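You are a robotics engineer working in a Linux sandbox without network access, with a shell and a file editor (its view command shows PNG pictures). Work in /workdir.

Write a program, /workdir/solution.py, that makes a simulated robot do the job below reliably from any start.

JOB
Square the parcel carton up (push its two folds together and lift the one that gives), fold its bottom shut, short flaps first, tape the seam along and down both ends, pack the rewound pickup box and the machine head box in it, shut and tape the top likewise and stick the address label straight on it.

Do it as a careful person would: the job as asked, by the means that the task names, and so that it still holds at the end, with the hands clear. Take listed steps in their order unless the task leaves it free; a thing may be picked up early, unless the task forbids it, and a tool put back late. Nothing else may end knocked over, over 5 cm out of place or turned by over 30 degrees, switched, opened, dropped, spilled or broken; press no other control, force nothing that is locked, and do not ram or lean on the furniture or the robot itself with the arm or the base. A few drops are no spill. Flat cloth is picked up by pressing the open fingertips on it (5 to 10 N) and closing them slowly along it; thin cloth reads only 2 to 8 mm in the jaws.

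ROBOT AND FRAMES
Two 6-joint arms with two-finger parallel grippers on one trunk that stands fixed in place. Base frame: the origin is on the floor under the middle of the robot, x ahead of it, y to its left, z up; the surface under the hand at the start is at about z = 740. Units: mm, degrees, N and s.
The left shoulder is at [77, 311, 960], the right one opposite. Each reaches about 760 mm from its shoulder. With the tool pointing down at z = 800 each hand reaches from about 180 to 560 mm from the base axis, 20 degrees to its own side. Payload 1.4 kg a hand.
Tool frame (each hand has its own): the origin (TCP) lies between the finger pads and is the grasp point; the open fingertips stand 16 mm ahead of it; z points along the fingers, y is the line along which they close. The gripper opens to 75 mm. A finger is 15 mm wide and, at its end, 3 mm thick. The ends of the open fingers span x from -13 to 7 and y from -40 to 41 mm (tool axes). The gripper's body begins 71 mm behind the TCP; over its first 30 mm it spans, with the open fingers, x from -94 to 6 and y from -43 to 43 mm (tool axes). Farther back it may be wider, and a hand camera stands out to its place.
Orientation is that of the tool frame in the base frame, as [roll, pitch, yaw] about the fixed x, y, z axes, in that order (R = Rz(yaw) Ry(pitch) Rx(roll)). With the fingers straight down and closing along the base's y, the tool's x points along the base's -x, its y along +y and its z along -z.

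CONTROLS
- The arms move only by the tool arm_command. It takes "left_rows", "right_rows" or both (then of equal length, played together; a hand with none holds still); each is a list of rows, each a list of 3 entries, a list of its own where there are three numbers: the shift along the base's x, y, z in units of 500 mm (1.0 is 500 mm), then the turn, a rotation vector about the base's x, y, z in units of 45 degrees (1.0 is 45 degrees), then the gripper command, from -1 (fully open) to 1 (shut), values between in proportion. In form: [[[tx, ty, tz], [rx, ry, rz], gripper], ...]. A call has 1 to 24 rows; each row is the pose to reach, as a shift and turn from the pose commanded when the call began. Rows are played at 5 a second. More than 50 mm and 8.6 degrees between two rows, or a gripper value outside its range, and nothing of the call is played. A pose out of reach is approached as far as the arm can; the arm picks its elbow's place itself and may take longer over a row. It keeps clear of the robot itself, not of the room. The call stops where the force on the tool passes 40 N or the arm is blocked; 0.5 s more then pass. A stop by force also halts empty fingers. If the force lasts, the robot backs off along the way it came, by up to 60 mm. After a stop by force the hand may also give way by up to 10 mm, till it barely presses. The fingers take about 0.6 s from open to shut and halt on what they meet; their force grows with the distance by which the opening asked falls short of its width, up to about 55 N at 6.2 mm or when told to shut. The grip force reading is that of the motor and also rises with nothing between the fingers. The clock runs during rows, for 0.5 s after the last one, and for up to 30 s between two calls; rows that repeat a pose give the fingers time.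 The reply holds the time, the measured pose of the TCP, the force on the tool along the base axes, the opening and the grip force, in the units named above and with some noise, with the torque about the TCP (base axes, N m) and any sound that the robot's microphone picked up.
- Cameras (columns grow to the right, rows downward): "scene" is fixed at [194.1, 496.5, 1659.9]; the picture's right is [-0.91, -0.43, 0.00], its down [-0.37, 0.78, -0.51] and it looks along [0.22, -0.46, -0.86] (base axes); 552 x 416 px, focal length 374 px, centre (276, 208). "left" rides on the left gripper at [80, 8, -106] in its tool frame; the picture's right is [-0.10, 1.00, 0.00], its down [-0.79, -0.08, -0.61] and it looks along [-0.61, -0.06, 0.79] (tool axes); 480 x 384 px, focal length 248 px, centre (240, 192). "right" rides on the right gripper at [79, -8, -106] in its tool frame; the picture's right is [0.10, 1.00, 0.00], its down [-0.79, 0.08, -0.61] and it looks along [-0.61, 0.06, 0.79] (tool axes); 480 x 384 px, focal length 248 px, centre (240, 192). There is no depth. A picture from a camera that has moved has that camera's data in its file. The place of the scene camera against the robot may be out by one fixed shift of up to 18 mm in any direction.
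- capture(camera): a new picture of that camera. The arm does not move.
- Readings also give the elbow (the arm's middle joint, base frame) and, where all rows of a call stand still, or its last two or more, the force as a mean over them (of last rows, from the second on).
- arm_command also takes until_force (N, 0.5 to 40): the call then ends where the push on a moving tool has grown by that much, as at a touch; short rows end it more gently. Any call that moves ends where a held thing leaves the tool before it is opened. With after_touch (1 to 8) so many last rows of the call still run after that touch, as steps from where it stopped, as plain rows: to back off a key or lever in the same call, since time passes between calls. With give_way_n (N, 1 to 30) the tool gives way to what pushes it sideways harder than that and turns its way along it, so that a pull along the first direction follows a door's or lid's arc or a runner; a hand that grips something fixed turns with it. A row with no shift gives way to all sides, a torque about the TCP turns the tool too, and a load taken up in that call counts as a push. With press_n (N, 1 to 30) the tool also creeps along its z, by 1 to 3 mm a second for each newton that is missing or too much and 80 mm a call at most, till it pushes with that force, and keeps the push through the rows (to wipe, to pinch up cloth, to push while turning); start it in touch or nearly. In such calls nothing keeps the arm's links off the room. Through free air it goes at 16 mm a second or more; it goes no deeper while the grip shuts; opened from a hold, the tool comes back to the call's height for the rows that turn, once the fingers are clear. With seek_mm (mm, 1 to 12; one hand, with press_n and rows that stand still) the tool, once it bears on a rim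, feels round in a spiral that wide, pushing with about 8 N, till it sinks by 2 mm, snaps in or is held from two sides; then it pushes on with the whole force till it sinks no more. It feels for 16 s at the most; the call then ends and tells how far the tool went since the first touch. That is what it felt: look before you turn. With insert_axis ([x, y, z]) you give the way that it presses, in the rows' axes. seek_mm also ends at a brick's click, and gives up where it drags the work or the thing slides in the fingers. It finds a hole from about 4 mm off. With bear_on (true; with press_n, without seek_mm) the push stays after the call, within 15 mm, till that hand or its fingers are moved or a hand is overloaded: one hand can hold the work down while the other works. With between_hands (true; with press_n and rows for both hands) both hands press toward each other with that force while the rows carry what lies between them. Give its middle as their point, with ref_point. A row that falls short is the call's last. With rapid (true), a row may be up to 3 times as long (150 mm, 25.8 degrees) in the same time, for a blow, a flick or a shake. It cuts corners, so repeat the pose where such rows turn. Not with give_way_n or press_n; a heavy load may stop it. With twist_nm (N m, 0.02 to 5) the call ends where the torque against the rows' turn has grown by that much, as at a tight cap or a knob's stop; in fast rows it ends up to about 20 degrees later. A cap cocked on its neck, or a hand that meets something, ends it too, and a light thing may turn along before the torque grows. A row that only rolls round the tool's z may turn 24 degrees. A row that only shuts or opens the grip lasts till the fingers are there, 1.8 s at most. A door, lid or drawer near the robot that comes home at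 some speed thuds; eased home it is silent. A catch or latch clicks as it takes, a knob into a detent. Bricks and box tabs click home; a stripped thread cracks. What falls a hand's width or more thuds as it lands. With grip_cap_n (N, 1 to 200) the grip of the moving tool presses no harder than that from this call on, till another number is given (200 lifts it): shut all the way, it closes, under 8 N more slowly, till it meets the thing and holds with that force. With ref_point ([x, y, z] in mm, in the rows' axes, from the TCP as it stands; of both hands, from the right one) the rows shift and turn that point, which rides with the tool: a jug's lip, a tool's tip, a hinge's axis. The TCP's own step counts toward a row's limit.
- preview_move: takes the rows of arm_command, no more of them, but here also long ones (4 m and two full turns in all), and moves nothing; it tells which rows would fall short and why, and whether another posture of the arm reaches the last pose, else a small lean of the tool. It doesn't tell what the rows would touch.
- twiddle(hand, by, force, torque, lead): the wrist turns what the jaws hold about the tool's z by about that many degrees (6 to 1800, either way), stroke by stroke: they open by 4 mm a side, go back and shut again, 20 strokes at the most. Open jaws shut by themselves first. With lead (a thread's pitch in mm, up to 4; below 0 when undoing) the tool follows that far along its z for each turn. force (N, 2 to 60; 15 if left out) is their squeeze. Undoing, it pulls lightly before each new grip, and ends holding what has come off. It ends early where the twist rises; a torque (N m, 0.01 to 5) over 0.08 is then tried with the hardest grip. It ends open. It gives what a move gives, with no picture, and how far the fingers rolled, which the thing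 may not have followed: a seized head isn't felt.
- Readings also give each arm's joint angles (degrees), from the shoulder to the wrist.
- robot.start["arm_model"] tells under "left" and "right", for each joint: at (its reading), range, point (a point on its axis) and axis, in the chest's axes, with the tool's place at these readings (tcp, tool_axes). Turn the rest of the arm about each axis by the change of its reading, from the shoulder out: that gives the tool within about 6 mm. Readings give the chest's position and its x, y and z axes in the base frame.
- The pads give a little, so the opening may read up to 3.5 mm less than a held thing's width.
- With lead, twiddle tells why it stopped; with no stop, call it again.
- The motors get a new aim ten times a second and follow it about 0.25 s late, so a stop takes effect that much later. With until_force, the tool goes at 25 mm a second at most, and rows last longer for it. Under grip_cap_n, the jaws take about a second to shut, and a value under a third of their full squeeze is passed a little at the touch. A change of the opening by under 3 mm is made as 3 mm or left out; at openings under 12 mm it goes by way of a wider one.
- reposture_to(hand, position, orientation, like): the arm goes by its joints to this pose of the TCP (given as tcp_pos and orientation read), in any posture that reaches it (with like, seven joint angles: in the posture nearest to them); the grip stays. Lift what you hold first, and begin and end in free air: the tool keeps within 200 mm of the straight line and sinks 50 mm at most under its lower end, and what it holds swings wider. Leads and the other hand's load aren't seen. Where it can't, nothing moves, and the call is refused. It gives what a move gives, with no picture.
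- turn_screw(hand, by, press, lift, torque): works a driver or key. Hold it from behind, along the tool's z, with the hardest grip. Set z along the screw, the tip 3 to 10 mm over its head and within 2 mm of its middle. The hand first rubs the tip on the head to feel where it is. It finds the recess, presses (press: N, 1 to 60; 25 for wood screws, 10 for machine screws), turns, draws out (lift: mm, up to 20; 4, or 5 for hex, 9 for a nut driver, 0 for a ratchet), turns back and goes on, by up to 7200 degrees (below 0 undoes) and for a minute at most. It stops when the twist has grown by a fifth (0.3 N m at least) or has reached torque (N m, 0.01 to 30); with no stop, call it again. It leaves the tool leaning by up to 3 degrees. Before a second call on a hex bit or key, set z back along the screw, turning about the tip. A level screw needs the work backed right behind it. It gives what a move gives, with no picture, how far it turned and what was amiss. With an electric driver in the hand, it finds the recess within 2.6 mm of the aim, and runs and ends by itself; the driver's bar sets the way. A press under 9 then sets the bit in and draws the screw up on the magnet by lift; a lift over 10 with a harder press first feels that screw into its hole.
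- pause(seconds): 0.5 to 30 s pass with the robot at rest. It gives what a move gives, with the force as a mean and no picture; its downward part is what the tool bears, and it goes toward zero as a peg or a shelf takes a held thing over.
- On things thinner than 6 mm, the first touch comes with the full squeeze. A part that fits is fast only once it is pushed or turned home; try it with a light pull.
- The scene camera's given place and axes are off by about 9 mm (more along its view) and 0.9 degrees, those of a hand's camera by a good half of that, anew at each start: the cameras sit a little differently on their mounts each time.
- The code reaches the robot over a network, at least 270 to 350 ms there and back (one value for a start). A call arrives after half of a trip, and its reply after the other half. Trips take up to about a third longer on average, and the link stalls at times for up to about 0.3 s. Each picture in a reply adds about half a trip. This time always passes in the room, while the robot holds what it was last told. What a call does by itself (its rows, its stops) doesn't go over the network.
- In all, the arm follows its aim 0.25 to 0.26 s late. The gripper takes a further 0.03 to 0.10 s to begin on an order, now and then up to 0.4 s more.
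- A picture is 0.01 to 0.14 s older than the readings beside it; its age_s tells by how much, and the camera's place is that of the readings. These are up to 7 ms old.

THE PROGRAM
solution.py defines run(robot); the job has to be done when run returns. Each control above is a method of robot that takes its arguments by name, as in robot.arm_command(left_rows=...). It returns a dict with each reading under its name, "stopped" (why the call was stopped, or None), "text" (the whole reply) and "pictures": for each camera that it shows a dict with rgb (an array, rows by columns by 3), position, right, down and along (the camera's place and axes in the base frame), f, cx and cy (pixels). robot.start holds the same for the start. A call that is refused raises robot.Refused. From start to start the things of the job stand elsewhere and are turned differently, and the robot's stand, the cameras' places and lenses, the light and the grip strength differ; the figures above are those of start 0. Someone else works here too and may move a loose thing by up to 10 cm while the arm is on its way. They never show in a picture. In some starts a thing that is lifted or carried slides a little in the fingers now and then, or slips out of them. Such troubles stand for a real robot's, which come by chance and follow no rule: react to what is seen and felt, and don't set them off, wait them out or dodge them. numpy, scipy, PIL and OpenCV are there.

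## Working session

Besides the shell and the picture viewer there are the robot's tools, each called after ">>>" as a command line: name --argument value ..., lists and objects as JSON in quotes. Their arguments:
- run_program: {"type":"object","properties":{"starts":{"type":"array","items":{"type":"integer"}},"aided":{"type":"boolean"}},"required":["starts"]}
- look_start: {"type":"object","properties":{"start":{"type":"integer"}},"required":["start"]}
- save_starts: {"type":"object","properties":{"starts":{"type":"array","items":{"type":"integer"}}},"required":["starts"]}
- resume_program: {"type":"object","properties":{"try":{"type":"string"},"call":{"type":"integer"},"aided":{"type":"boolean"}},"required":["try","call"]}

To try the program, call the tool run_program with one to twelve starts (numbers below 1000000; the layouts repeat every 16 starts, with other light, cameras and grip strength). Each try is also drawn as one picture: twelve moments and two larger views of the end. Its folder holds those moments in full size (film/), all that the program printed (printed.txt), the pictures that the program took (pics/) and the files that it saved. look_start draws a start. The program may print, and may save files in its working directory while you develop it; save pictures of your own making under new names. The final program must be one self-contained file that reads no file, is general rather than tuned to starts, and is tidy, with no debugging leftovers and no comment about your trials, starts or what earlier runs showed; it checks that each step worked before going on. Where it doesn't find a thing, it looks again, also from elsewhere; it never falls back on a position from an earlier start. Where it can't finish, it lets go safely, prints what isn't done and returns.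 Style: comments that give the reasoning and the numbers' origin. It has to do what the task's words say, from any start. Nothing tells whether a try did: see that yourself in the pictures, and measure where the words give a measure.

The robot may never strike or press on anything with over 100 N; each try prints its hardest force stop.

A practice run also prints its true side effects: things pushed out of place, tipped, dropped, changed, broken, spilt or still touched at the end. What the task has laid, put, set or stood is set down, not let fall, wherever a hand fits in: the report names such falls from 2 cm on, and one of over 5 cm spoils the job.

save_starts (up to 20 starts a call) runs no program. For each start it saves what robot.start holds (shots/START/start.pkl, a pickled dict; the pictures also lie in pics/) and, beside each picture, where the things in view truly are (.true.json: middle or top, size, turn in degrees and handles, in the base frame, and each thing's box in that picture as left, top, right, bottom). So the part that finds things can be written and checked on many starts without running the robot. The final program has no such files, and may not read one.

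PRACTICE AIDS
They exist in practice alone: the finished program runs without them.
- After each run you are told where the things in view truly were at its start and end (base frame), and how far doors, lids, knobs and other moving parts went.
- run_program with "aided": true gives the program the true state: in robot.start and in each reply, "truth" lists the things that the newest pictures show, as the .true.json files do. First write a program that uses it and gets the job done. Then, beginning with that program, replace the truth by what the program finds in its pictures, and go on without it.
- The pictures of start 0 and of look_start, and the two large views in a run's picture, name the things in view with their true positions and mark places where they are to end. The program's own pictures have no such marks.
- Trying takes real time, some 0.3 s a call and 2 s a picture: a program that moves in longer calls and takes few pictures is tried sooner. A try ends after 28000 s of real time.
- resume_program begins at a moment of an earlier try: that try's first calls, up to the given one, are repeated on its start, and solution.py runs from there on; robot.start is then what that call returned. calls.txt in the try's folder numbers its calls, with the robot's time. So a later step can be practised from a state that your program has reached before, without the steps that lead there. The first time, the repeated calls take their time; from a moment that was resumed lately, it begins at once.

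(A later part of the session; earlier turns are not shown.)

```bash
cd /workdir && python - <<'E'
import cv2,glob,numpy as np
d='runs/103_start194'
ts=[float(l.split()[1]) for l in open(d+'/calls.txt') if 'capture' in l]; fs=sorted(glob.glob(d+'/pics/*.png'),key=lambda f:int(f.split('/')[-1].split('_')[0]))[3:]
sel=[(t,f) for t,f in zip(ts,fs) if 495<t<580]
print([(t,f.split('/')[-1]) for t,f in sel])
ims=[]
for t,f in sel[:8]:
    im=cv2.resize(cv2.imread(f),(400,310),interpolation=cv2.INTER_AREA); cv2.putText(im,f'{t} '+f.split('/')[-1],(3,13),0,.45,(0,255,255),1); ims.append(im)
while len(ims)<8: ims.append(ims[0]*0)
cv2.imwrite('v/a.png',np.vstack([np.hstack(ims[:4]),np.hstack(ims[4:])]))
E
```

```text
[(504.7, '255_scene.png'), (513.2, '259_right.png'), (518.2, '263_right.png'), (534.3, '268_scene.png'), (534.9, '269_right.png'), (551.2, '275_scene.png'), (558.8, '279_right.png'), (563.7, '283_right.png'), (570.6, '287_right.png'), (578.9, '291_right.png')]
```

View /workdir/v/a.png

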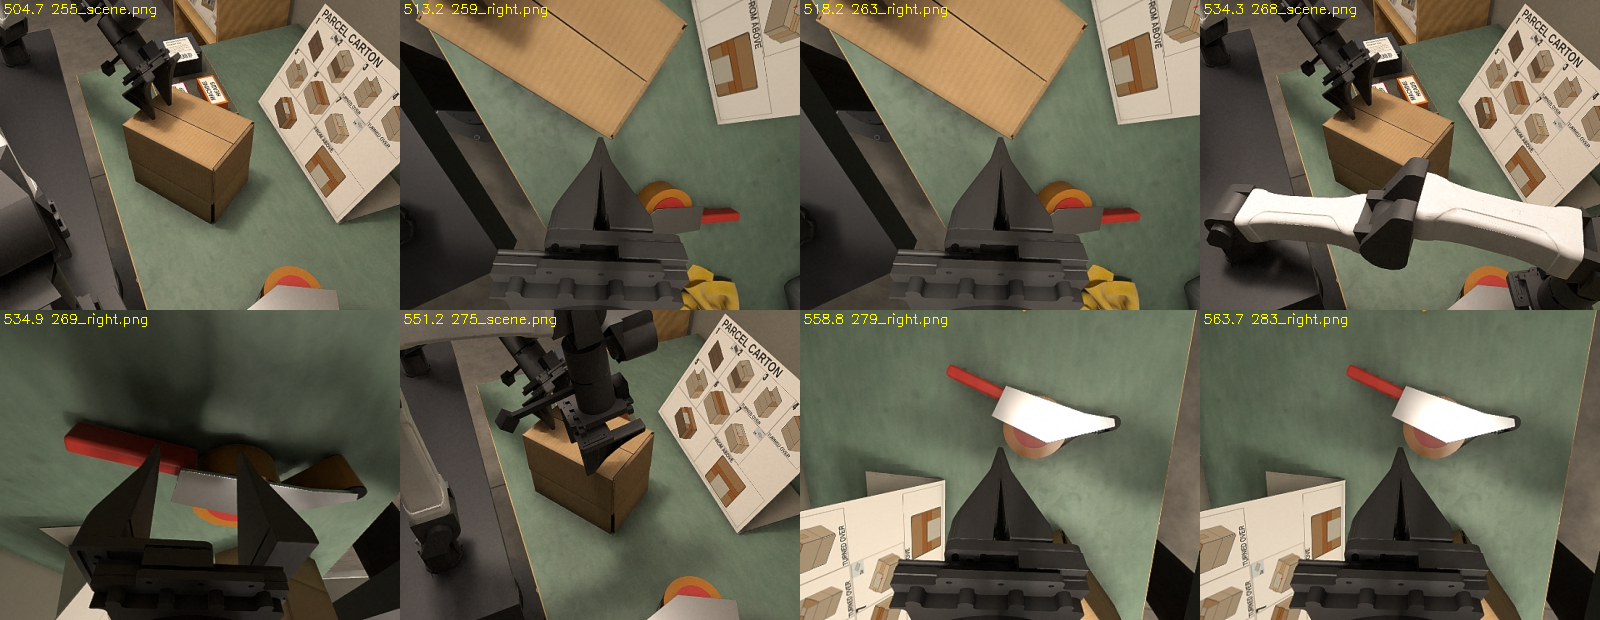

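```bash
cd /workdir && sed -n 678,699p job.py && sed -n 718,913p job.py
```

```text
    # ------------------------------------------------------------ the tape gun

    def gun_way(self, gun, force=0 * Z):
        hand = within(gun, self.hold)
        return Way(*hand, 0, wrench(force, gun.p - hand.p))

    def held_gun(self):
        return within(Pose(*self.pose('right')), inverse(self.hold))

    def take_gun(self, grip):
        self.go('right', backed(Way(*within(self.gun, grip), 60), 60))
        self.confirm('gun', 'right')
        way = Way(*within(self.gun, grip), 60)
        self.move('right', backed(way, 60), backed(way, -3), step=15)
        self.settle('right')
        self.grip('right', 0)
        hold = within(inverse(self.gun), Pose(*self.pose('right')))
        self.hold = Pose(V(hold.p[0], grip.p[1], hold.p[2]), grip.R)
        self.carry('right', 'gun', 22, GUN_BALLS, GUN_WEIGHT, GUN_MIDDLE)
        self.gun_home, self.sag = self.gun_home or self.gun, 0
        self.shift('right', Z * 35, step=10)
        self.note('gun taken')
    def put_gun(self, gun):
        way = self.gun_way(gun)
        self.go('right', raised(way, 35))
        self.move('right', raised(way, 8), raised(way, -2), step=7)
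        self.unload('right', gun)
        self.move('right', way, way)
        self.grip('right', 60)
        self.move('right', backed(way, 65, 60), step=20)
        self.look_at('gun', 'right')
        self.note('gun put')

    def rate_gun(self, grip, *places):
        ways = [Way(*within(gun, grip), 60) for gun in places]
        return self.rate('right', [ways + [backed(way, 60) for way in ways]], self.room('gun'))[0]

    def move_gun(self, goal):
        self.take_gun(max([*CARRYING, TAPING], key=lambda grip: min(self.rate_gun(grip, self.gun, goal), 15)))
        self.put_gun(goal)

    def turn_gun(self):
        """The wrist can hold the gun to the seam only with the camera toward its nose, and can't
        take it like that as it lies. So the gun is first turned to lie across the arm."""
        carrying = next((grip for grip in CARRYING if ik('right', *within(self.gun, grip))[1] > 16), CARRYING[-1])
        handle, flat = within(self.gun, carrying).p, self.best_pushes('gun')[2]
        spare = [Box(self.spot, Rz(self.seam), (227, 157, 400)),
                 Box(flat.p + flat.R @ V(243, 0, 0), flat.R, (80, 200, 400))]

        def laid(dx, dy, yaw):
            return Pose(handle + V(dx, dy, 0) - Rz(yaw) @ carrying.p, Rz(yaw))

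        def turning(*option):
            return [Way(*within(laid(*option), grip), 60) for grip in (carrying, TAPING)]

        def cost(dx, dy, yaw):
            gun = laid(dx, dy, yaw)
            balls = gun.p + GUN_BALLS[:, :3] @ gun.R.T
            return (np.hypot(dx, dy) / 40 + max(20 - clearance(balls, GUN_BALLS[:, 3], self.room('gun'), 0), 0) * 2
                    + max(80 - clearance(balls, GUN_BALLS[:, 3], spare, 0), 0)
                    + max(self.edge + 15 - balls[0, 0], 0))

        options = grid(range(-100, 61, 20), range(-220, 61, 20), range(-20, 91, 10))
        self.gun_rest = laid(*self.plan('right', turning, options, self.room('gun'), cost=cost))
        self.take_gun(carrying)
        self.put_gun(self.gun_rest)

    def straddle(self, newtons, up=0, lean=0, opening=50):
        """The left hand, open, on both long flaps; when it leans, on the far one alone."""
        R = exp(self.carton.R[:, 0] * lean) @ tool(azimuth(-self.carton.R[:, 0]), 42)
        tip = V(0, -opening / 2 * np.sign(R[:, 1] @ self.carton.R[:, 1]), 16)
        way = at_tip(self.carton.top(60, -21, up), R, -Z * newtons, opening, tip)
        return way if lean else way._replace(push=wrench(-Z * newtons, R @ TIP))

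    def tape(self):
        """Takes the gun, lays a strip and puts the gun down. A strip that breaks off is laid anew."""
        if not self.held['right']:
            self.take_gun(TAPING)
        if self.seam_held:
            self.go('right', self.gun_way(taping(self.carton, -170, 40, 80)))
            self.find('carton', ['left'])
            self.go('left', self.straddle(0, 35))
            self.move('left', self.straddle(0), self.straddle(16), step=10)
        self.stretch = .1
        try:
            self.lay_strip()
        except Trouble:
            self.leave_seam()
            raise
        self.stretch, self.holding = .06, False
        self.taped += 1
        self.put_gun(self.gun_rest)

    def check_strip(self):
        """Where the tape doesn't show, a second strip is laid over the first."""
        self.find('carton')
        if min(self.strip_contrast(hand) for hand in HANDS) < .08 and self.relaid < 3:
            self.relaid, self.taped, self.holding = self.relaid + 1, self.taped - 1, True
            for hand in HANDS:
                self.park(hand, self.carton.c)
        self.checked = self.taped

    def leave_seam(self):
        """Drawn well away, the tape tears off."""
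        gun = self.held_gun()
        along = (gun.p - self.carton.c) @ self.carton.R[:, 0]
        if self.opening('right') > 10:
            away = self.carton.R[:, 0] * np.sign(along) * 30 * (abs(along) > 105)
            self.move('right', Way(self.pose('right')[0] + away, push=FREE), step=15)
        if self.seam_held:
            self.move('left', Way(push=FREE))
            self.move('left', raised(self.want['left'], 30), step=15)
            self.park('left', self.carton.c)
        if self.opening('right') > 10:
            self.shift('right', Z * max((self.carton.top(0, 0, 90) - gun.p)[2], 0), step=20)

    def lay_strip(self):
        """Up the right end, along the seam and down the left end, while the left hand holds the carton.
        The tape sticks under 5 N, and tears if the roller skips some 30 mm."""
        self.look_at('carton', 'left')
        carton, t = self.carton, self.carton.R[:, 0]
        side, end = cross(Z, t), HALF[0] + CARD / 2 + ROLLER
        aim = Z * self.sag

        def at(along, up, tilt, force=0 * Z):
            gun = taping(carton, along, up, tilt)
            return self.gun_way(Pose(gun.p + aim, gun.R), force)

        def place():
            return (self.held_gun().p - aim - carton.top(0, 0)) @ carton.R

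        def roll(*ways, astray=32):
            stopped = self.against('right', ways)
            self.note('roll', place(), self.exerted('right', -self.hold.p @ self.hold.R) @ carton.R)
            wanted = within(Pose(*self.want['right'][:2]), inverse(self.hold)).p
            if stopped or np.linalg.norm(self.held_gun().p - wanted) > astray or np.linalg.norm(aim) > 50:
                raise Trouble('the roller has left the seam')

        def align():
            aside = self.tape_aside(self.held_gun())
            if aside is not None:
                aim[:] -= side * ((aside + aim) @ side)

        self.go('right', at(-end - 30, -55, 80))
        align()
        self.sounds = []
        roll(at(-end - 15, -55, 80))
        roll(at(-end, -55, 80), at(-end, -55, 80, t * 6.5))
        wall = t * (place()[0] + end)
        aim += wall
        roll(at(-end, -32, 80, t * 6.5 + Z))
        self.heard('snap')  # half way down a wall the tape may break off and start anew, on the bottom strip's end
        roll(at(-end, -18, 80, t * 6.5 + Z))
        if not self.heard('rip'):
            raise Trouble('the tape does not stick')
        # The roller may bear down only once it is over the corner.
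        roll(at(-end, -8, 79, t * 5 + Z), at(-end, 3, 78, t * 3 + Z), astray=55)
        while place()[0] < -end + 11:
            roll(at(-end + 6, ROLLER + 2, 76, t * 2), at(-end + 12, ROLLER + 1, 75, t * 1.5), astray=55)
            aim += (t + Z) * 3 * (place()[0] < -end + 11)
        roll(at(-end + 15, ROLLER, 74, t - Z * 2), at(-end + 15, ROLLER, 74, t - Z * 6))
        aim += Z * (place()[2] - ROLLER) - wall * .7
        self.sag = np.clip(aim[2], -20, 20)  # the gun may have tipped in the jaws
        roll(at(-75, ROLLER, 72, t - Z * 5.5), at(-40, ROLLER, 70, t - Z * 5.5))
        if not self.heard('rip'):
            raise Trouble('the tape does not stick')
        align()

        # The tape now holds the flaps, and the left hand makes way: it holds the carton down beside the seam.
        self.seam_held = True
        ahead = [at(along, up, tilt, force) for along, up, tilt, force in
                 [(-40, ROLLER, 70, -Z * 5), (20, ROLLER, 60, -Z * 5), (70, ROLLER, 48, -Z * 5), (100, ROLLER, 42, -Z * 4),
                  (end + 6, ROLLER, 41, t - Z * 4), (end, -55, 37, -t * 6), (end + 30, -58, 70, 0 * Z)]]
        guns = [box for way in ahead for box in gun_boxes(within(Pose(*way[:2]), inverse(self.hold)))]

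        def pressing(along, off, az, tilt, roll):
            return [at_tip(carton.top(along, -off, up), tool(az, tilt, roll), -Z * 16 * (not up)) for up in (30, 0)]

        options = grid((0, 25, 50), (58,), range(-135, -59, 15), (35, 45, 55, 65), range(-120, 61, 30))
        option = self.plan('left', pressing, options, self.room('carton') + guns + grown(self.arm('right', *ahead), 8),
                           [carton.block(CARD)], lambda along, off, az, tilt, roll: along / 8 + tilt / 20, then=ahead)
        above, press = pressing(*option)
        self.move('left', Way(push=FREE))
        self.move('left', raised(self.want['left'], 30), step=15)
        self.go('left', above)
        self.move('left', press._replace(push=FREE), press, step=10)
        self.note('held down')

        roll(*[at(along, ROLLER, tilt, t - Z * 5.5) for along, tilt in [(0, 64), (40, 55), (75, 47)]])
        roll(at(90, ROLLER, 43, t - Z * 4))
        # The far corner is felt for: there the roller drops, on an arc about the wrist. Pressed to
        # the wall before it touches, it would swing back up on that arc.
        aim += Z * (place()[2] - ROLLER)
        for along in np.arange(97, end + 30, 6):
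            roll(*[at(along, ROLLER, 41, t - Z * 4)] * 2, astray=55)
            if place()[2] < ROLLER - 6:
                break
        aim += t * (along - 2 - (end - ROLLER))
        roll(at(end + 10, -13, 39), at(end - 2, -13, 38))
        for newtons in 1.5, 3, 6:
            roll(at(end - 2 * (newtons < 2), -13, 37, -t * newtons))
            aim += t * (place()[0] - end) - Z * max(place()[2] + 13, 0)
        roll(at(end, -32, 37, -t * 6 - Z))
        torn = self.heard('snap')
        roll(at(end, -44, 37, -t * 6 - Z), at(end, -52, 37, -t * 6), at(end, -52, 37, -t * 6))
        self.heard('snap')
        # Raising the handle brings the blade down on the tape.
        for tilt in 46, 53, 60, 68:
            roll(at(end, -52, tilt, -t * 6))
            if self.heard('snap'):
                break
        roll(at(end, -52, tilt), at(end + 40, -52, tilt))
        if torn:
            raise Trouble('the tape has torn')
        self.move('left', Way(push=FREE))
        self.move('left', above, step=15)
        self.park('left', carton.c)
        self.move('right', at(end + 40, 60, tilt), at(0, 80, 75), step=25)
```

```bash
cd /workdir; ls runs | tail -15; wc -l core.py things.py eyes.py plan.py watch.py job.py; cat runs/103_start193/printed.txt | head -100
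```

```text
100_start191
101_start189
102_start189
103_start192
103_start193
103_start194
103_start195
103_start198
103_start199
103_start200
103_start201
103_start203
103_start204
103_start205
103_start206
   460 core.py
    95 things.py
   404 eyes.py
   118 plan.py
   438 watch.py
  1343 job.py
  2858 total
56 s: turn gun
83 s: square up
204 s: stand up
258 s: flare far
286 s: fold short left
317 s: fold short right
354 s: shut
444 s: tape
    Trouble: the roller has left the seam
537 s: regroup
538 s: tape
    Trouble: the roller has left the seam
638 s: regroup
639 s: tape
    Trouble: stopped in row 2 (left hand): the arm was blocked (hand on something outside); the commanded pose is now the measured one
744 s: regroup
746 s: tape
    Trouble: stopped in row 2 (left hand): the arm was blocked (hand on something outside); the commanded pose is now the measured one
849 s: regroup
851 s: tape
    Trouble: stopped in row 1 (left hand): the arm was blocked; the commanded pose is now the measured one
959 s: regroup
960 s: tape
    Trouble: the tape has torn
1077 s: regroup
1078 s: tape
    Trouble: stopped in row 1 (left hand): the arm was blocked (hand on something outside); the commanded pose is now the measured one
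1183 s: regroup
Giving up: tape does not succeed
Not done: shutting and taping its bottom; packing the rewound pickup box; packing the machine head box; shutting and taping its top; sticking the label on; putting the tape gun back
```

```bash
cd /workdir; cat job.py
```

```text
from watch import *


# ---------------------------------------------------------------- grips and ways

def handle_grip(lean, along, turn):
    """The hand in the gun's frame, its jaws across the handle."""
    return Pose(V(along, 34.5, 0), exp(-Y * lean) @ DOWN @ Rz(turn))


CARRYING, TAPING = [handle_grip(lean, -212, 0) for lean in (10, 20, 30)], handle_grip(22, -195, 180)


def box_grip(lean, roll, along, turn, aslant=0):
    """The hand in the frame of a box's top, its jaws across the box."""
    return Pose(heading(turn) * along - Z * 5, exp(X * aslant) @ tool(turn, lean, roll))


# Grips with which the hand, seen from above, is short enough for the carton.
PACKING_GRIPS = [(*grip, turn) for grip in [(16, 180, 0), (30, 0, 15), (38, 0, 22), (45, 0, 28)] for turn in (0, 180)]


def taping(carton, along, up, tilt):
    """The gun with its roller on the seam's line, its handle rising by tilt toward where it goes."""
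    t = carton.R[:, 0]
    return Pose(carton.top(along, 0, up), frame(cross(Z, t), -t * cos(tilt) - Z * sin(tilt)))


def at_tip(point, R, force=0 * Z, opening=0, tip=TIP):
    """The way that brings this point of the tool to a place, where it exerts a force."""
    return Way(point - R @ tip, R, opening, wrench(force, R @ tip))


def backed(way, by, opening=None):
    """The same way, drawn back along the fingers."""
    return Way(way.p - way.R[:, 2] * by, way.R, way.opening if opening is None else opening, FREE)


def raised(way, by, opening=None):
    return Way(way.p + Z * by, way.R, way.opening if opening is None else opening, FREE)


def laying(goal, hold):
    """The label hangs, so its far end touches first; the hand goes back as it sinks, and draws it flat."""
    end = within(goal, hold)
    return [Way(end.p + goal.R @ V(on, 0, up), end.R, 0, FREE) for on, up in [(75, 95), (50, 50), (20, 14), (0, 6)]]


def fold_rise(flat, angle):
    """How far the right fold has swung when the walls stand at this angle; flat, they stand at 2 degrees."""
    return (flat.R[:, 0] * (cos(angle) - 1) + Z * max(sin(angle) - sin(2), 0)) * 150


def fold_way(flat, hand, option, fold, angle, newtons=0, down=0):
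    """A fingertip at a fold of the lying carton. The left hand is shut, and leans away from the
    rising wall; the right one has the fold between its fingers."""
    (tilt, skew, _), side = option, 1 if hand == 'left' else -1
    if hand == 'left':
        tilt, opening = np.interp(angle, (45, 90), (tilt, 44)), 0
    else:
        fold, opening = fold + fold_rise(flat, angle), np.interp(angle, (12, 60), (18, 32))
    inward = flat.R[:, 0] * side
    R = tool(azimuth(inward), tilt, -90 * side) @ exp(Y * skew)
    return at_tip(fold, R, inward * newtons - Z * down, opening, V(0, -opening / 2 * np.sign(R[2, 1]), 16))


def fold_path(flat, hand, angle, *option):
    """The left fingertip is set down 22 mm off its fold, and the right one brings the carton to it."""
    stations = [(-135, angle), (-135, 70), (-135, 100)] if hand == 'left' else [(288, angle), (222, angle), (241, 45), (241, 90), (241, 135)]
    return [fold_way(flat, hand, option, flat.p + flat.R @ V(x, option[2], 5), angle) for x, angle in stations]


def fold_cost(hand, tilt, skew, off):
    return abs(tilt - (24 if hand == 'left' else 32)) / 2 + abs(skew) / 1.5 + abs(off) / 15


def pushed(flat, point, by, tip):
    """Where a push leaves the flat carton. Off its middle the inner fingertip alone bears, and turns it;
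    the friction is taken to act 115 mm from the middle."""
    middle, R = flat.p + flat.R[:, 0] * 75, flat.R
    for _ in range(4):
        r, u = R @ tip, by / 4
        v = (115 ** 2 * u + r * (r @ u)) / (115 ** 2 + r @ r)
        middle, R = middle + v, Rz(np.degrees(cross(r, v)[2]) / 115 ** 2) @ R
    return Pose(middle - R[:, 0] * 75, R)


class Job(Watcher):
    def __init__(self, robot):
        super().__init__(robot)
        self.held, self.hold = dict.fromkeys(HANDS), None  # what each hand carries; the hand's pose on it
        self.holding = False  # the left hand keeps the long flaps shut
        self.gun_home, self.checked, self.relaid = None, 0, 0
        self.pinched, self.fetched, self.done = set(), set(), []
        self.beside = -31  # how far from the seam the next box is set down
        self.above = 10  # the right fingertip has to meet the flat carton's upper layer, which is 3.5 mm thick

    # ------------------------------------------------------------ squaring up

    def best_pushes(self, *skip):
        """The pushes, two at the most, that bring the flat carton to where its folds are easiest to get at."""
        boxes, origin = self.room('carton', 'board', *skip) + grown(BODY, 12), Pose(0 * Z, np.eye(3))
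        options = grid((16, 24, 32), (-14, 0, 14), (-30, 0))
        paths = {hand: [fold_path(origin, hand, 2, *option) for option in options] for hand in HANDS}
        costs = {hand: np.array([fold_cost(hand, *option) / 2 for option in options]) for hand in HANDS}
        outline = np.array(grid(np.linspace(-113, 263, 9), np.linspace(-ON_FLAPS, ON_FLAPS, 7), (5,)))

        def gap(flat):
            return clearance(flat.p + outline @ flat.R.T, 0, self.room('carton', *skip), 0)

        def ease(flat):
            merits = []
            for hand in HANDS:
                placed = [[Way(*within(flat, way), way.opening) for way in path] for path in paths[hand]]
                merits.append((np.minimum(self.rate(hand, placed, boxes, self.things['board']), 16) - costs[hand]).max())
            # It must stay on the table, and far enough out to be taken by its near flap later.
            cramped = max(self.edge + 110 - (flat.p + flat.R[:, 0] * 75)[0], 0) / 2 + max(410 - flat.p[0], 0) / 5
            return min(merits) + sum(merits) / 5 - cramped - max(min(gap(self.flat), 25) - gap(flat), 0)

        def pushes(flat):
            for way, half, length in (-Y, ON_FLAPS, 130), (Y, ON_FLAPS, 130), (X, 188, 60):
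                for off in -length, 0, length:
                    edge = -way * half + np.cross(Z, way) * off
                    point, tip = flat.p + flat.R @ (X * 75 + edge), (edge - np.cross(Z, way) * np.sign(off) * 37) * (off != 0)
                    if self.push_plan(point, flat.R @ way * 70, rated=True) > 5:
                        yield from ((point, flat.R @ way * by, tip) for by in (40, 75, 110))

        def tried(before, flat):
            after = [(before + [push], pushed(flat, *push)) for push in pushes(flat)]
            return [(ease(flat) - sum(2.5 + np.linalg.norm(push[1]) / 60 for push in plan), plan, flat) for plan, flat in after]

        plans = [(ease(self.flat), [], self.flat)]
        if plans[0][0] < 15:
            firsts = sorted(tried([], self.flat), key=lambda plan: -plan[0])
            plans += firsts + [plan for _, *first in firsts[:5] for plan in tried(*first)]
        return max(plans, key=lambda plan: plan[0])

    def push_plan(self, edge, by, rated=False):
        """Ways that set both open fingertips behind an edge and push it along."""
        out, low = -unit(by), edge[2] < TABLE + 10

        def pushing(tilt, roll):
            return [at_tip(edge + out * gap + Z * up, tool(azimuth(out), tilt, roll), -Z * newtons * low, 75)
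                    for gap, up, newtons in [(28, 40, 0), (28, 4, 0), (26, 0, 2), (by @ out, 0, 1), (20 + by @ out, 40, 0)]]

        # The fin must not be what meets the edge.
        options = grid(range(0, 41, 8), (0,)) + grid(range(0 if low else -32, 41, 8)[:6 if low else 1], (180,))
        around = self.room('carton', 'board'), self.things['board']
        if rated:
            return self.rate('right', [pushing(*option)[1:4:2] for option in options], *around).max()
        return pushing(*self.plan('right', pushing, options, *around, lambda tilt, roll: abs(tilt - 8) / 8))

    def push(self, edge, by):
        ways, before = self.push_plan(edge, by), self.whereabouts('carton').p
        self.go('right', ways[0])
        self.confirm('carton', 'right')
        self.move('right', *[way._replace(p=way.p + self.whereabouts('carton').p - before) for way in ways], step=12)

    def square_up(self):
        for _ in range(3 * (self.angle < 12)):
            plan = self.best_pushes()[1]
            if not plan:
                break
            self.push(*plan[0][:2])
            self.flat = pushed(self.flat, *plan[0])
            self.things['carton'] = tube(self.flat, self.angle)
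            self.find('carton')
        self.push_open()
        self.find('carton')

    def push_open(self):
        """Pushes the folds together and lifts the right one, which gives."""
        option = {}
        for hand in HANDS:
            def pushing(*option):
                return fold_path(self.flat, hand, self.angle, *option)

            option[hand] = self.plan(hand, pushing, grid(range(12, 41, 4), range(-18, 19, 6), (-30, -15, 0, 15)),
                                     self.room('carton', 'board') + grown(BODY, 12), self.things['board'],
                                     functools.partial(fold_cost, hand))
            self.go(hand, raised(pushing(*option[hand])[0], 45))
        self.confirm('carton', *HANDS)
        if self.carton:
            return
        right, first = self.flat.R[:, 0], self.angle
        inward = {'left': right, 'right': -right}
        fold = {h: fold_path(self.flat, h, first, *option[h])[0].p - fold_way(self.flat, h, option[h], 0 * Z, first).p for h in HANDS}

        def both(*stages, step=8):
            """Stages: the walls' angle, the push, and how hard the right hand bears down."""
            self.move_both(*[[fold_way(self.flat, h, option[h], fold[h], angle, newtons, down if h == 'right' else 4)
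                              for angle, newtons, down in stages] for h in HANDS], step=step)

        def tips():
            ends = {h: self.pose(h)[0] + self.pose(h)[1] @ V(0, -self.want[h].opening / 2 * np.sign(self.want[h].R[2, 1]), 16)
                    for h in HANDS}
            return {'left': ends['left'], 'right': ends['right'] - fold_rise(self.flat, first)}

        def width():
            return np.linalg.norm(tips()['right'] - tips()['left'])

        def level():
            fold['right'][2] += .7 * (height - tips()['right'][2])

        # The left fingertip stands on the table, against the lower layer. The right one has to meet the
        # upper layer, 9 to 12 mm up: only so has the push a lever, of 5 mm, on the creases.
        flat = first < 12
        both((first, 0, 0))
        for h in HANDS:
            fold[h][2] = TABLE - 2
        both((first, 0, 4 * flat))
        self.note(f'closing {tips()["left"][2]:.0f} {tips()["right"][2]:.0f}')
        fold = tips()
        height = fold['right'][2] = fold['right'][2] + flat * (self.above - 3 * sin(option['right'][0]))
        both((first, 0, 0), (first, 0, 0))
        # A push made before both tips touch would swing the right one up over the card.
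        for step in 14, 12, 10, 8, 8, 8, 8, 8, 8:
            before = width()
            level()
            fold['right'] += inward['right'] * step
            both((first, 0, 0), step=4)
            if before - width() < step / 2 and width() < 395:
                break
        self.note(f'closing {width():.0f} {tips()["right"][2] - height:.1f}')
        self.stretch = .1
        for newtons in (4, 8, 13, 17, 20) if flat else (3,):
            if newtons < 10:
                level()
            for h, tip in tips().items():
                fold[h] += inward[h] * ((tip - fold[h]) @ inward[h] + 2 * (newtons < 15))
            both((first, newtons, 0), (first, newtons, 0))
            self.note(f'closing {newtons} {width():.0f} {tips()["right"][2] - height:.1f}')
            # The arms give by about a millimetre for each newton.
            if flat and (width() < 338 - newtons or tips()['right'][2] > height + 6.5):
                self.above -= 1.2
                raise Trouble('a fingertip has slipped over its fold')
        if flat:
            before = width()
            for angles in (3, 6, 10), (14, 18), (22, 26):
                both(*[(angle, newtons, -1) for angle in angles])
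                self.note(f'closing lift {before - width():.0f}')
                if before - width() > 7:
                    break
            else:
                self.above += 1.4
                raise Trouble('the carton has not opened')
        both(*[(angle, newtons, 0) for angle, newtons in [(34, 9), (44, 5), (58, 4), (72, 3), (84, 3)] if angle > first])
        self.note('opened')

        # The creases spring back by 47 degrees, so the walls are bent on to their stop at 135. The left hand
        # has to make way for that; the right one bears down, so that the table holds the carton.
        both((92, 3, 4), (102, 2.5, 10))
        self.note('upright')
        self.move('left', Way(push=FREE))
        away = self.want['left'].p + unit((BASE['left'] - self.want['left'].p) * V(1, 1, 0)) * 70 - right * 40 + Z * 130
        self.move('left', backed(self.want['left'], 25), Way(away), step=25)
        self.move('right', *[fold_way(self.flat, 'right', option['right'], fold['right'], *stage)
                             for stage in [(110, 1.5, 10), (120, 1, 9), (128, 1, 8), (137, 1, 10), (137, 1, 10)]], step=7)
        self.note('overbent')
        last = [fold_way(self.flat, 'right', option['right'], fold['right'], angle) for angle in (125, 105, 85)]
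        self.move('right', *[raised(way, up) for way, up in zip(last, (5, 12, 25))], raised(last[-1], 60), step=12)
        self.flat, self.angle = Pose(self.flat.p - right * 10, self.flat.R), 87
        self.things['carton'] = grown(tube(self.flat, self.angle), 15)

    # ------------------------------------------------------------ turning the carton

    def stand_up(self):
        """Lifts the lying carton by its upper flap and stands it on the work spot, that flap's end up."""
        shape, forward = self.carton[2:], heading(self.seam - 90)
        self.creased, self.upright = set(), self.carton.foot
        # With its flaps open below, it hangs less steeply than it is held, and lands beyond the aim.
        goal = self.spot - forward * (HALF[1] + CARD / 2 + self.carton.foot - ON_BOTTOM)

        def standing_up(along, skew, sign, raised_by, bent, tilts=(0, 25, 50, 70, 90)):
            edge, az = self.carton.at(0, HALF[1] + CARD / 2, -self.carton.foot), azimuth(self.carton.R[:, 0])
            ways = []
            for tilt in tilts:
                k = np.clip((tilt - 8) / 56, 0, 1)
                lift = np.interp(tilt, (0, 20, 64, 74), (0, 15, 15, 0))
                carton = tipped(edge + (goal - edge) * k + Z * lift, az + (self.seam - az) * k, tilt, *shape)
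                ways.append(carton.pinch('far', np.interp(tilt, (0, 70), (-raised_by, bent)), along, skew, sign))
            return ways

        def stand(*option):
            ways = standing_up(*option)
            level = Way(self.carton.pinch('far', -5, *option[:3]).p, ways[0].R, 75, FREE)
< truncated lines 287-1074 >
...norm(box.p - self.goods[name].p) / 150 for box in places])
            return merit.max(), min(score, there[merit.argmax()]), merit.argmax(), hand, grip

        options = grid(HANDS, grid((-15, 0, 15, 28, 40, 50), (0,), (0, -25), (0, 180), (0, -12, 12)))
        options.sort(key=lambda option: -np.subtract(*first(*option)))
        options = [(hand, grip) for hand, grip in options[:12]
                   if self.route(hand, self.taking(hand, self.goods[name], grip)[0], self.room()) is not None] or options
        _, score, place, hand, grip = max(best_place(*option) for option in options[:8])
        place = places[place]
        self.planned(hand, best_place, (*place.p, azimuth(place.R[:, 0]), *grip), score)
        self.park(OTHER[hand], self.goods[name].p, place.p, ways=self.taking(hand, place, grip))
        self.take_box(hand, name, grip)
        self.put_box(hand, [Pose(place.p + Z * 28, place.R), place])
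        self.look_at(name, hand)

    # ------------------------------------------------------------ the label

    def stick_label(self):
        """Peels the label off by the end that overhangs the feeder's lip, and lays it on a long flap."""
        def grip(skew, roll, tilt, back=0):
            """In the label's frame, x toward the feeder. The lip lies 20 mm from the free end."""
            tip = V(-43 - 6.5 * abs(sin(skew)), -np.clip(skew / 60, -1, 1) * 20, 0) - heading(skew) * back
            return Pose(*at_tip(tip, tool(skew, tilt, roll))[:2])

        def target(along, flap, turn):
            return Pose(self.carton.top(along, flap * 27), self.carton.R @ Rz(turn))

        def peeling(skew, roll, tilt, *_):
            near, at = (Way(*within(self.label, grip(skew, roll, tilt, back)), 30) for back in (45, 0))
            return [near, at, Way(at.p + self.label.R @ V(-30, 0, 50), at.R, 0)]

        def laid(skew, roll, tilt, *place):
            course = laying(target(*place), grip(skew, roll, tilt))
            return [course[0], raised(course[2], 9), raised(course[3], 9)]

        def labelling(skew, roll, tilt, *lay):
            return peeling(skew, roll, tilt) + laid(skew, roll, *lay)

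        def ease(hand):
            """Of each grip, the room that its best way of peeling and its best way of laying leave."""
            return np.minimum(*[self.rate(hand, [path(*g, *o) for g in grips for o in ways], self.room('carton', 'overhang'),
                                          [self.carton.block(CARD)]).reshape(len(grips), -1).max(1)
                                for path, ways in ((peeling, grid(tilts)), (laid, lays))])

        def cost(skew, roll, tilt, laid_tilt, along, *_):
            """The nearer the fingers are to level, the less the label is bent."""
            return abs(skew) / 30 + (70 - tilt) / 10 + (80 - laid_tilt) / 2.5 + abs(along) / 25

        # Coming from the side, the finger's straight edge has to face the feeder.
        grips = [(skew, roll) for skew, roll in grid(range(-105, 106, 15), (90, -90)) if skew * roll <= 0]
        tilts, lays = (45, 58, 70), grid((55, 68, 80), (-36, 0, 36), (1, -1), (0, 180))
        for last in False, False, False, True:
            room = {hand: ease(hand) for hand in HANDS}
            hand = max(HANDS, key=lambda hand: min(room[hand].max(), 10))
            if last or room[hand].max() > 6:
                break
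            self.swing(azimuth(self.carton.R[:, 0]) - 25)
        options = [(*g, tilt, *lay) for g, mm in zip(grips, room[hand]) if mm > min(room[hand].max(), 22) - 5
                   for tilt in tilts for lay in lays]
        skew, roll, tilt, laid_tilt, *place = option = self.plan(
            hand, labelling, options, self.room('carton', 'overhang'), [self.carton.block(CARD)], cost)
        self.park(OTHER[hand], self.carton.c, self.label.p, ways=labelling(*option)[2:4])
        self.go(hand, peeling(*option)[0])
        self.confirm('feeder', hand)
        self.move(hand, *peeling(*option)[:2], step=10)
        self.note('at label')
        self.grip(hand, 0)
        self.move(hand, peeling(*option)[2], step=6)
        self.landmarks.pop('feeder', None)
        self.things.pop('overhang', None)
        self.note('peeled')
        self.lay_label(hand, grip(skew, roll, tilt), grip(skew, roll, laid_tilt), target(*place))

    def lay_label(self, hand, taken, hold, goal):
        """The label hardly sticks till it is pressed, and is laid anew if it is askew. It clings to the
        finger, too, so the other hand presses on it while that leaves."""
        corners = np.array(grid((-57, 57), (-38, 38), (0,))) - np.outer([0, 0, 1, 1], Z * 70)
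        aim = goal
        for last in False, False, True:
            course = laying(aim, hold)
            self.carries[hand] = (corners - taken.p) @ taken.R, np.zeros(4)
            self.go(hand, course[0])
            self.carries[hand] = None
            self.move(hand, *course[1:], step=8)
            label = self.see_laid_label(hand, goal)
            self.note('laid')
            ends = (label.p + np.outer((-57, 57), label.R[:, 0]) - self.carton.c) @ self.carton.R
            if last or (abs(ends[:, :2]) < HALF[:2] - (2, 39)).all() and label.R[:, 0] @ goal.R[:, 0] > cos(2.5):
                break
            self.park(OTHER[hand], goal.p, ways=course)
            self.move(hand, *course[::-1], step=10)
            aim = within(goal, within(inverse(label), aim))
        self.label_on = label
        try:
            self.dab(label, [(42, 0), (28, 0)], [OTHER[hand]])
        except Trouble as trouble:
            self.troubled(trouble)
        self.note('pinned')
        self.grip(hand, 14)
        self.shift(hand, -course[-1].R[:, 2] * V(1, 1, 0) * 30, step=6)
        self.shift(hand, Z * 50, step=20)
        self.move(OTHER[hand], raised(self.want[OTHER[hand]], 30))
        self.note('released')

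    def dab(self, label, places, hands):
        """Presses on these places of the label and stays on the last. Returns which of the hands does it."""
        def dabbing(az, tilt, roll, places=grid(*zip(np.min(places, 0), np.max(places, 0)))):
            """The outermost places stand for all when the way is chosen."""
            return [at_tip(label.p + label.R @ V(x, y, up - 1), tool(az, tilt, roll), -Z * 6 * (not up))
                    for x, y in places for up in (12, 0, 12)][:-1]

        options, boxes, near = grid(range(-180, 180, 30), (15, 30, 45, 60), (-90, 0, 90)), self.room('carton'), self.things['carton']
        hand = max(hands, key=lambda hand: self.rate(hand, [dabbing(*option) for option in options], boxes, near).max())
        option = self.plan(hand, dabbing, options, boxes + self.arm(OTHER[hand]), near, lambda az, tilt, roll: tilt / 10)
        ways = dabbing(*option, places)
        self.go(hand, raised(ways[0], 20))
        self.move(hand, *ways, step=12)
        return hand

    def press_label(self):
        """Dabs the label down where it is seen to lie, and sees that it has stayed there. Rubbing would drag
        the parcel along, so there is a dab in the middle of each 19 mm square, about a finger's width."""
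        self.find('label', reach=45)
        hand = self.dab(self.label_on, [(19 * (2.5 - i), 19 * (j - 1.5) * (-1) ** i) for i in range(6) for j in range(4)], HANDS)
        self.move(hand, raised(self.want[hand], 60))
        self.note('labelled')
        self.find('carton')
        self.find('label', reach=45)
        if abs(self.label_on.R[:, 0] @ self.carton.R[:, 0]) < cos(6):
            print('The label is not quite straight.')

    # ------------------------------------------------------------ the whole job

    def choose_spot(self):
        """Both arms work best on a carton near the robot, its seam about toward the left shoulder.
        It must stand on the table, clear of the board, with room for the gun at its left end."""
        board, feeder = self.things['board'], self.things['feeder']
        outline = np.array(grid((-114, -57, 0, 57, 114), (-79, 0, 79), (0,)))

        def seam(x, y):
            return azimuth(BASE['left'] - V(x, y, 0)) + 1

        def cost(x, y):
            carton = Carton(V(x, y, TABLE + ON_BOTTOM), Rz(seam(x, y)), ON_BOTTOM, 0)
            foot = V(x, y, TABLE + 10) + outline @ carton.R.T
            tight = (max(32 - clearance(foot, 0, board, 0), 0)
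                     + max(55 - clearance(np.vstack([carton.at(150, 0, -14), foot]), 0, feeder, 0), 0))
            # Swung round to be laid over, it also slides some 20 mm to the left.
            swung = carton.at(-105, 0, 10 - ON_BOTTOM) + (outline + X * 125) @ Rz(98).T
            arm = arm_balls('right', *within(taping(carton, 135, -13, 39), TAPING), 22)[:2]
            return (np.hypot(x - 157, y) + 10 * tight + max(10 - clearance(swung, 0, board + feeder, 0), 0)
                    + 2 * max(20 - clearance(*arm, BODY, 0), 0))

        x, y = min(grid(max(self.edge + 92, 360) + V(0, 15, 30), range(-300, -119, 10)), key=lambda o: cost(*o))
        self.spot, self.seam = V(x, y, TABLE), seam(x, y)

    def next_step(self):
        """What is to be done follows from what has been seen, so a step that hasn't worked comes up again."""
        carton, flaps = self.carton, self.flaps
        if self.gun_home is None:
            return self.turn_gun,
        place = self.gun_home if self.checked == 2 else self.gun_rest
        astray = (np.linalg.norm(middle_of('gun', place) - middle_of('gun', self.gun)) > 25
                  or self.gun.R[:, 0] @ place.R[:, 0] < cos(14))
        if self.holding and (self.held['right'] or not astray or self.rate_gun(TAPING, self.gun) > 5):
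            return self.tape,
        if self.checked < self.taped:
            return self.check_strip,
        if self.taped == 2 and 'press_label' not in self.done:
            return (self.press_label,) if self.label_on else (self.stick_label,)
        if astray:
            return self.move_gun, place
        if self.taped == 2:
            return None
        if carton is None:
            return self.square_up,
        if carton.R[2, 2] < .5:
            return self.stand_up,
        if self.taped and carton.foot == ON_FLAPS:
            return (self.swing, 98) if azimuth(carton.R[:, 0]) > 108 and self.done[-2:] != ['swing'] * 2 else (self.roll_over,)
        unfolded = [side for side in ('left', 'right') if flaps[side] < 50]
        if self.off_spot(*[(28, 4.5), (45, 14), (28, 9)][len(unfolded)]):
            return self.bring_to_spot,
        for side, most in ('far', 30), ('near', 14):
            if unfolded and side in self.pinched or flaps[side] > (7 if unfolded else most):
                return self.flare, side
        if self.taped and len(self.packed) < len(GOODS):
            return self.pack,
        return (self.fold_short, unfolded[0]) if unfolded else (self.shut,)

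    def let_go_safely(self):
        """Takes all force off, and sets down what a hand carries. A hand that keeps the flaps shut stays."""
        self.stretch = .06
        for hand in HANDS[self.holding:]:
            name = self.held[hand]
            if name and self.opening(hand) < (10 if name == 'gun' else GOODS[name][1] - 6.5):
                self.unload(hand, within(Pose(*self.pose(hand)), inverse(self.hold)))
                self.lost.add(name)
            if not self.held[hand]:
                self.load[hand], self.carries[hand] = (0.0, 0 * Z), None
            self.move(hand, Way(*self.pose(hand), push=FREE))
            if not self.held[hand] and self.opening(hand) > .9:
                self.grip(hand, min(self.opening(hand) + 30, 75))
        for hand in HANDS[self.holding:]:
            p = self.want[hand].p
            if self.in_carton(p) and self.carton.R[2, 2] > .5 and p[2] < self.carton.top(0, 0, -10)[2]:
                self.shift(hand, Z * (self.carton.top(0, 0, FLAP + 25)[2] - p[2]), step=15)
            if clearance(*arm_balls(hand, *self.want[hand][:3])[:2], self.room()) < 20:
                self.move(hand, backed(raised(self.want[hand], 25), 25 * (not self.held[hand])), step=15)
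        for hand, name in self.held.items():
            if name in GOODS:
                self.put_box(hand, [Pose(self.goods[name].p + Z * 28, self.goods[name].R), self.goods[name]])
            elif name and not self.holding:
                self.put_gun(self.gun_home if self.checked == 2 and self.rate_gun(self.hold, self.gun_home) > 5 else self.gun_rest)

    def regroup(self):
        self.let_go_safely()
        for name in sorted(self.lost - {'carton'}):
            self.find(name, HANDS[self.holding:], 220)
            if name in GOODS and self.in_carton(self.goods[name].p):
                self.count_packed(name)
        if not self.holding:
            self.find('carton')

    def work(self, step=None):
        tries, failures, step = Counter(), Counter(), step or self.next_step()
        while step:
            key = step[0].__name__, self.taped, len(self.packed), *[arg for arg in step[1:] if isinstance(arg, str)]
            tries[key] += 1
            if tries[key] > {'square_up': 8, 'bring_to_spot': 8, 'tape': 7, 'pack': 9, 'stick_label': 4, 'regroup': 20}.get(key[0], 5):
                raise Trouble(f'{key[0]} does not succeed')
            if self.reply['time'] > 2400:  # nearly twice what the steps take in all
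                raise Trouble('too much has gone wrong')
            self.setbacks = failures[key]
            self.begin(step)
            try:
                step[0](*step[1:])
                self.done.append(key[0])
                step = self.next_step()
            except Exception as trouble:  # a fit that breaks down or a refused call is a failed step, too
                self.troubled(trouble)
                failures[key] += not isinstance(trouble, Moved)
                step = self.next_step() if isinstance(trouble, Moved) else (self.regroup,)

    def give_up(self):
        """Sets down what is held, takes the hands away as far as that can be done, and tells what is left."""
        self.holding = False
        for action in self.let_go_safely, *[functools.partial(self.park, hand, self.eye - Z) for hand in HANDS]:
            try:
                action()
            except Exception as trouble:
                self.troubled(trouble)
        parts = {'squaring the carton up': self.carton, 'shutting and taping its bottom': self.checked > 0,
                 **{f'packing the {name}': name in self.packed for name in GOODS},
                 'shutting and taping its top': self.checked > 1, 'sticking the label on': 'press_label' in self.done,
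                 'putting the tape gun back': self.gun_home is None}
        print('Not done:', '; '.join(part for part, done in parts.items() if not done))


def run(robot):
    job = Job(robot)
    try:
        job.survey()
        job.choose_spot()
        job.work()
    except Exception as trouble:
        print(f'Giving up: {trouble}')
        job.give_up()
    else:
        print('The parcel is packed, taped and labelled.')
```

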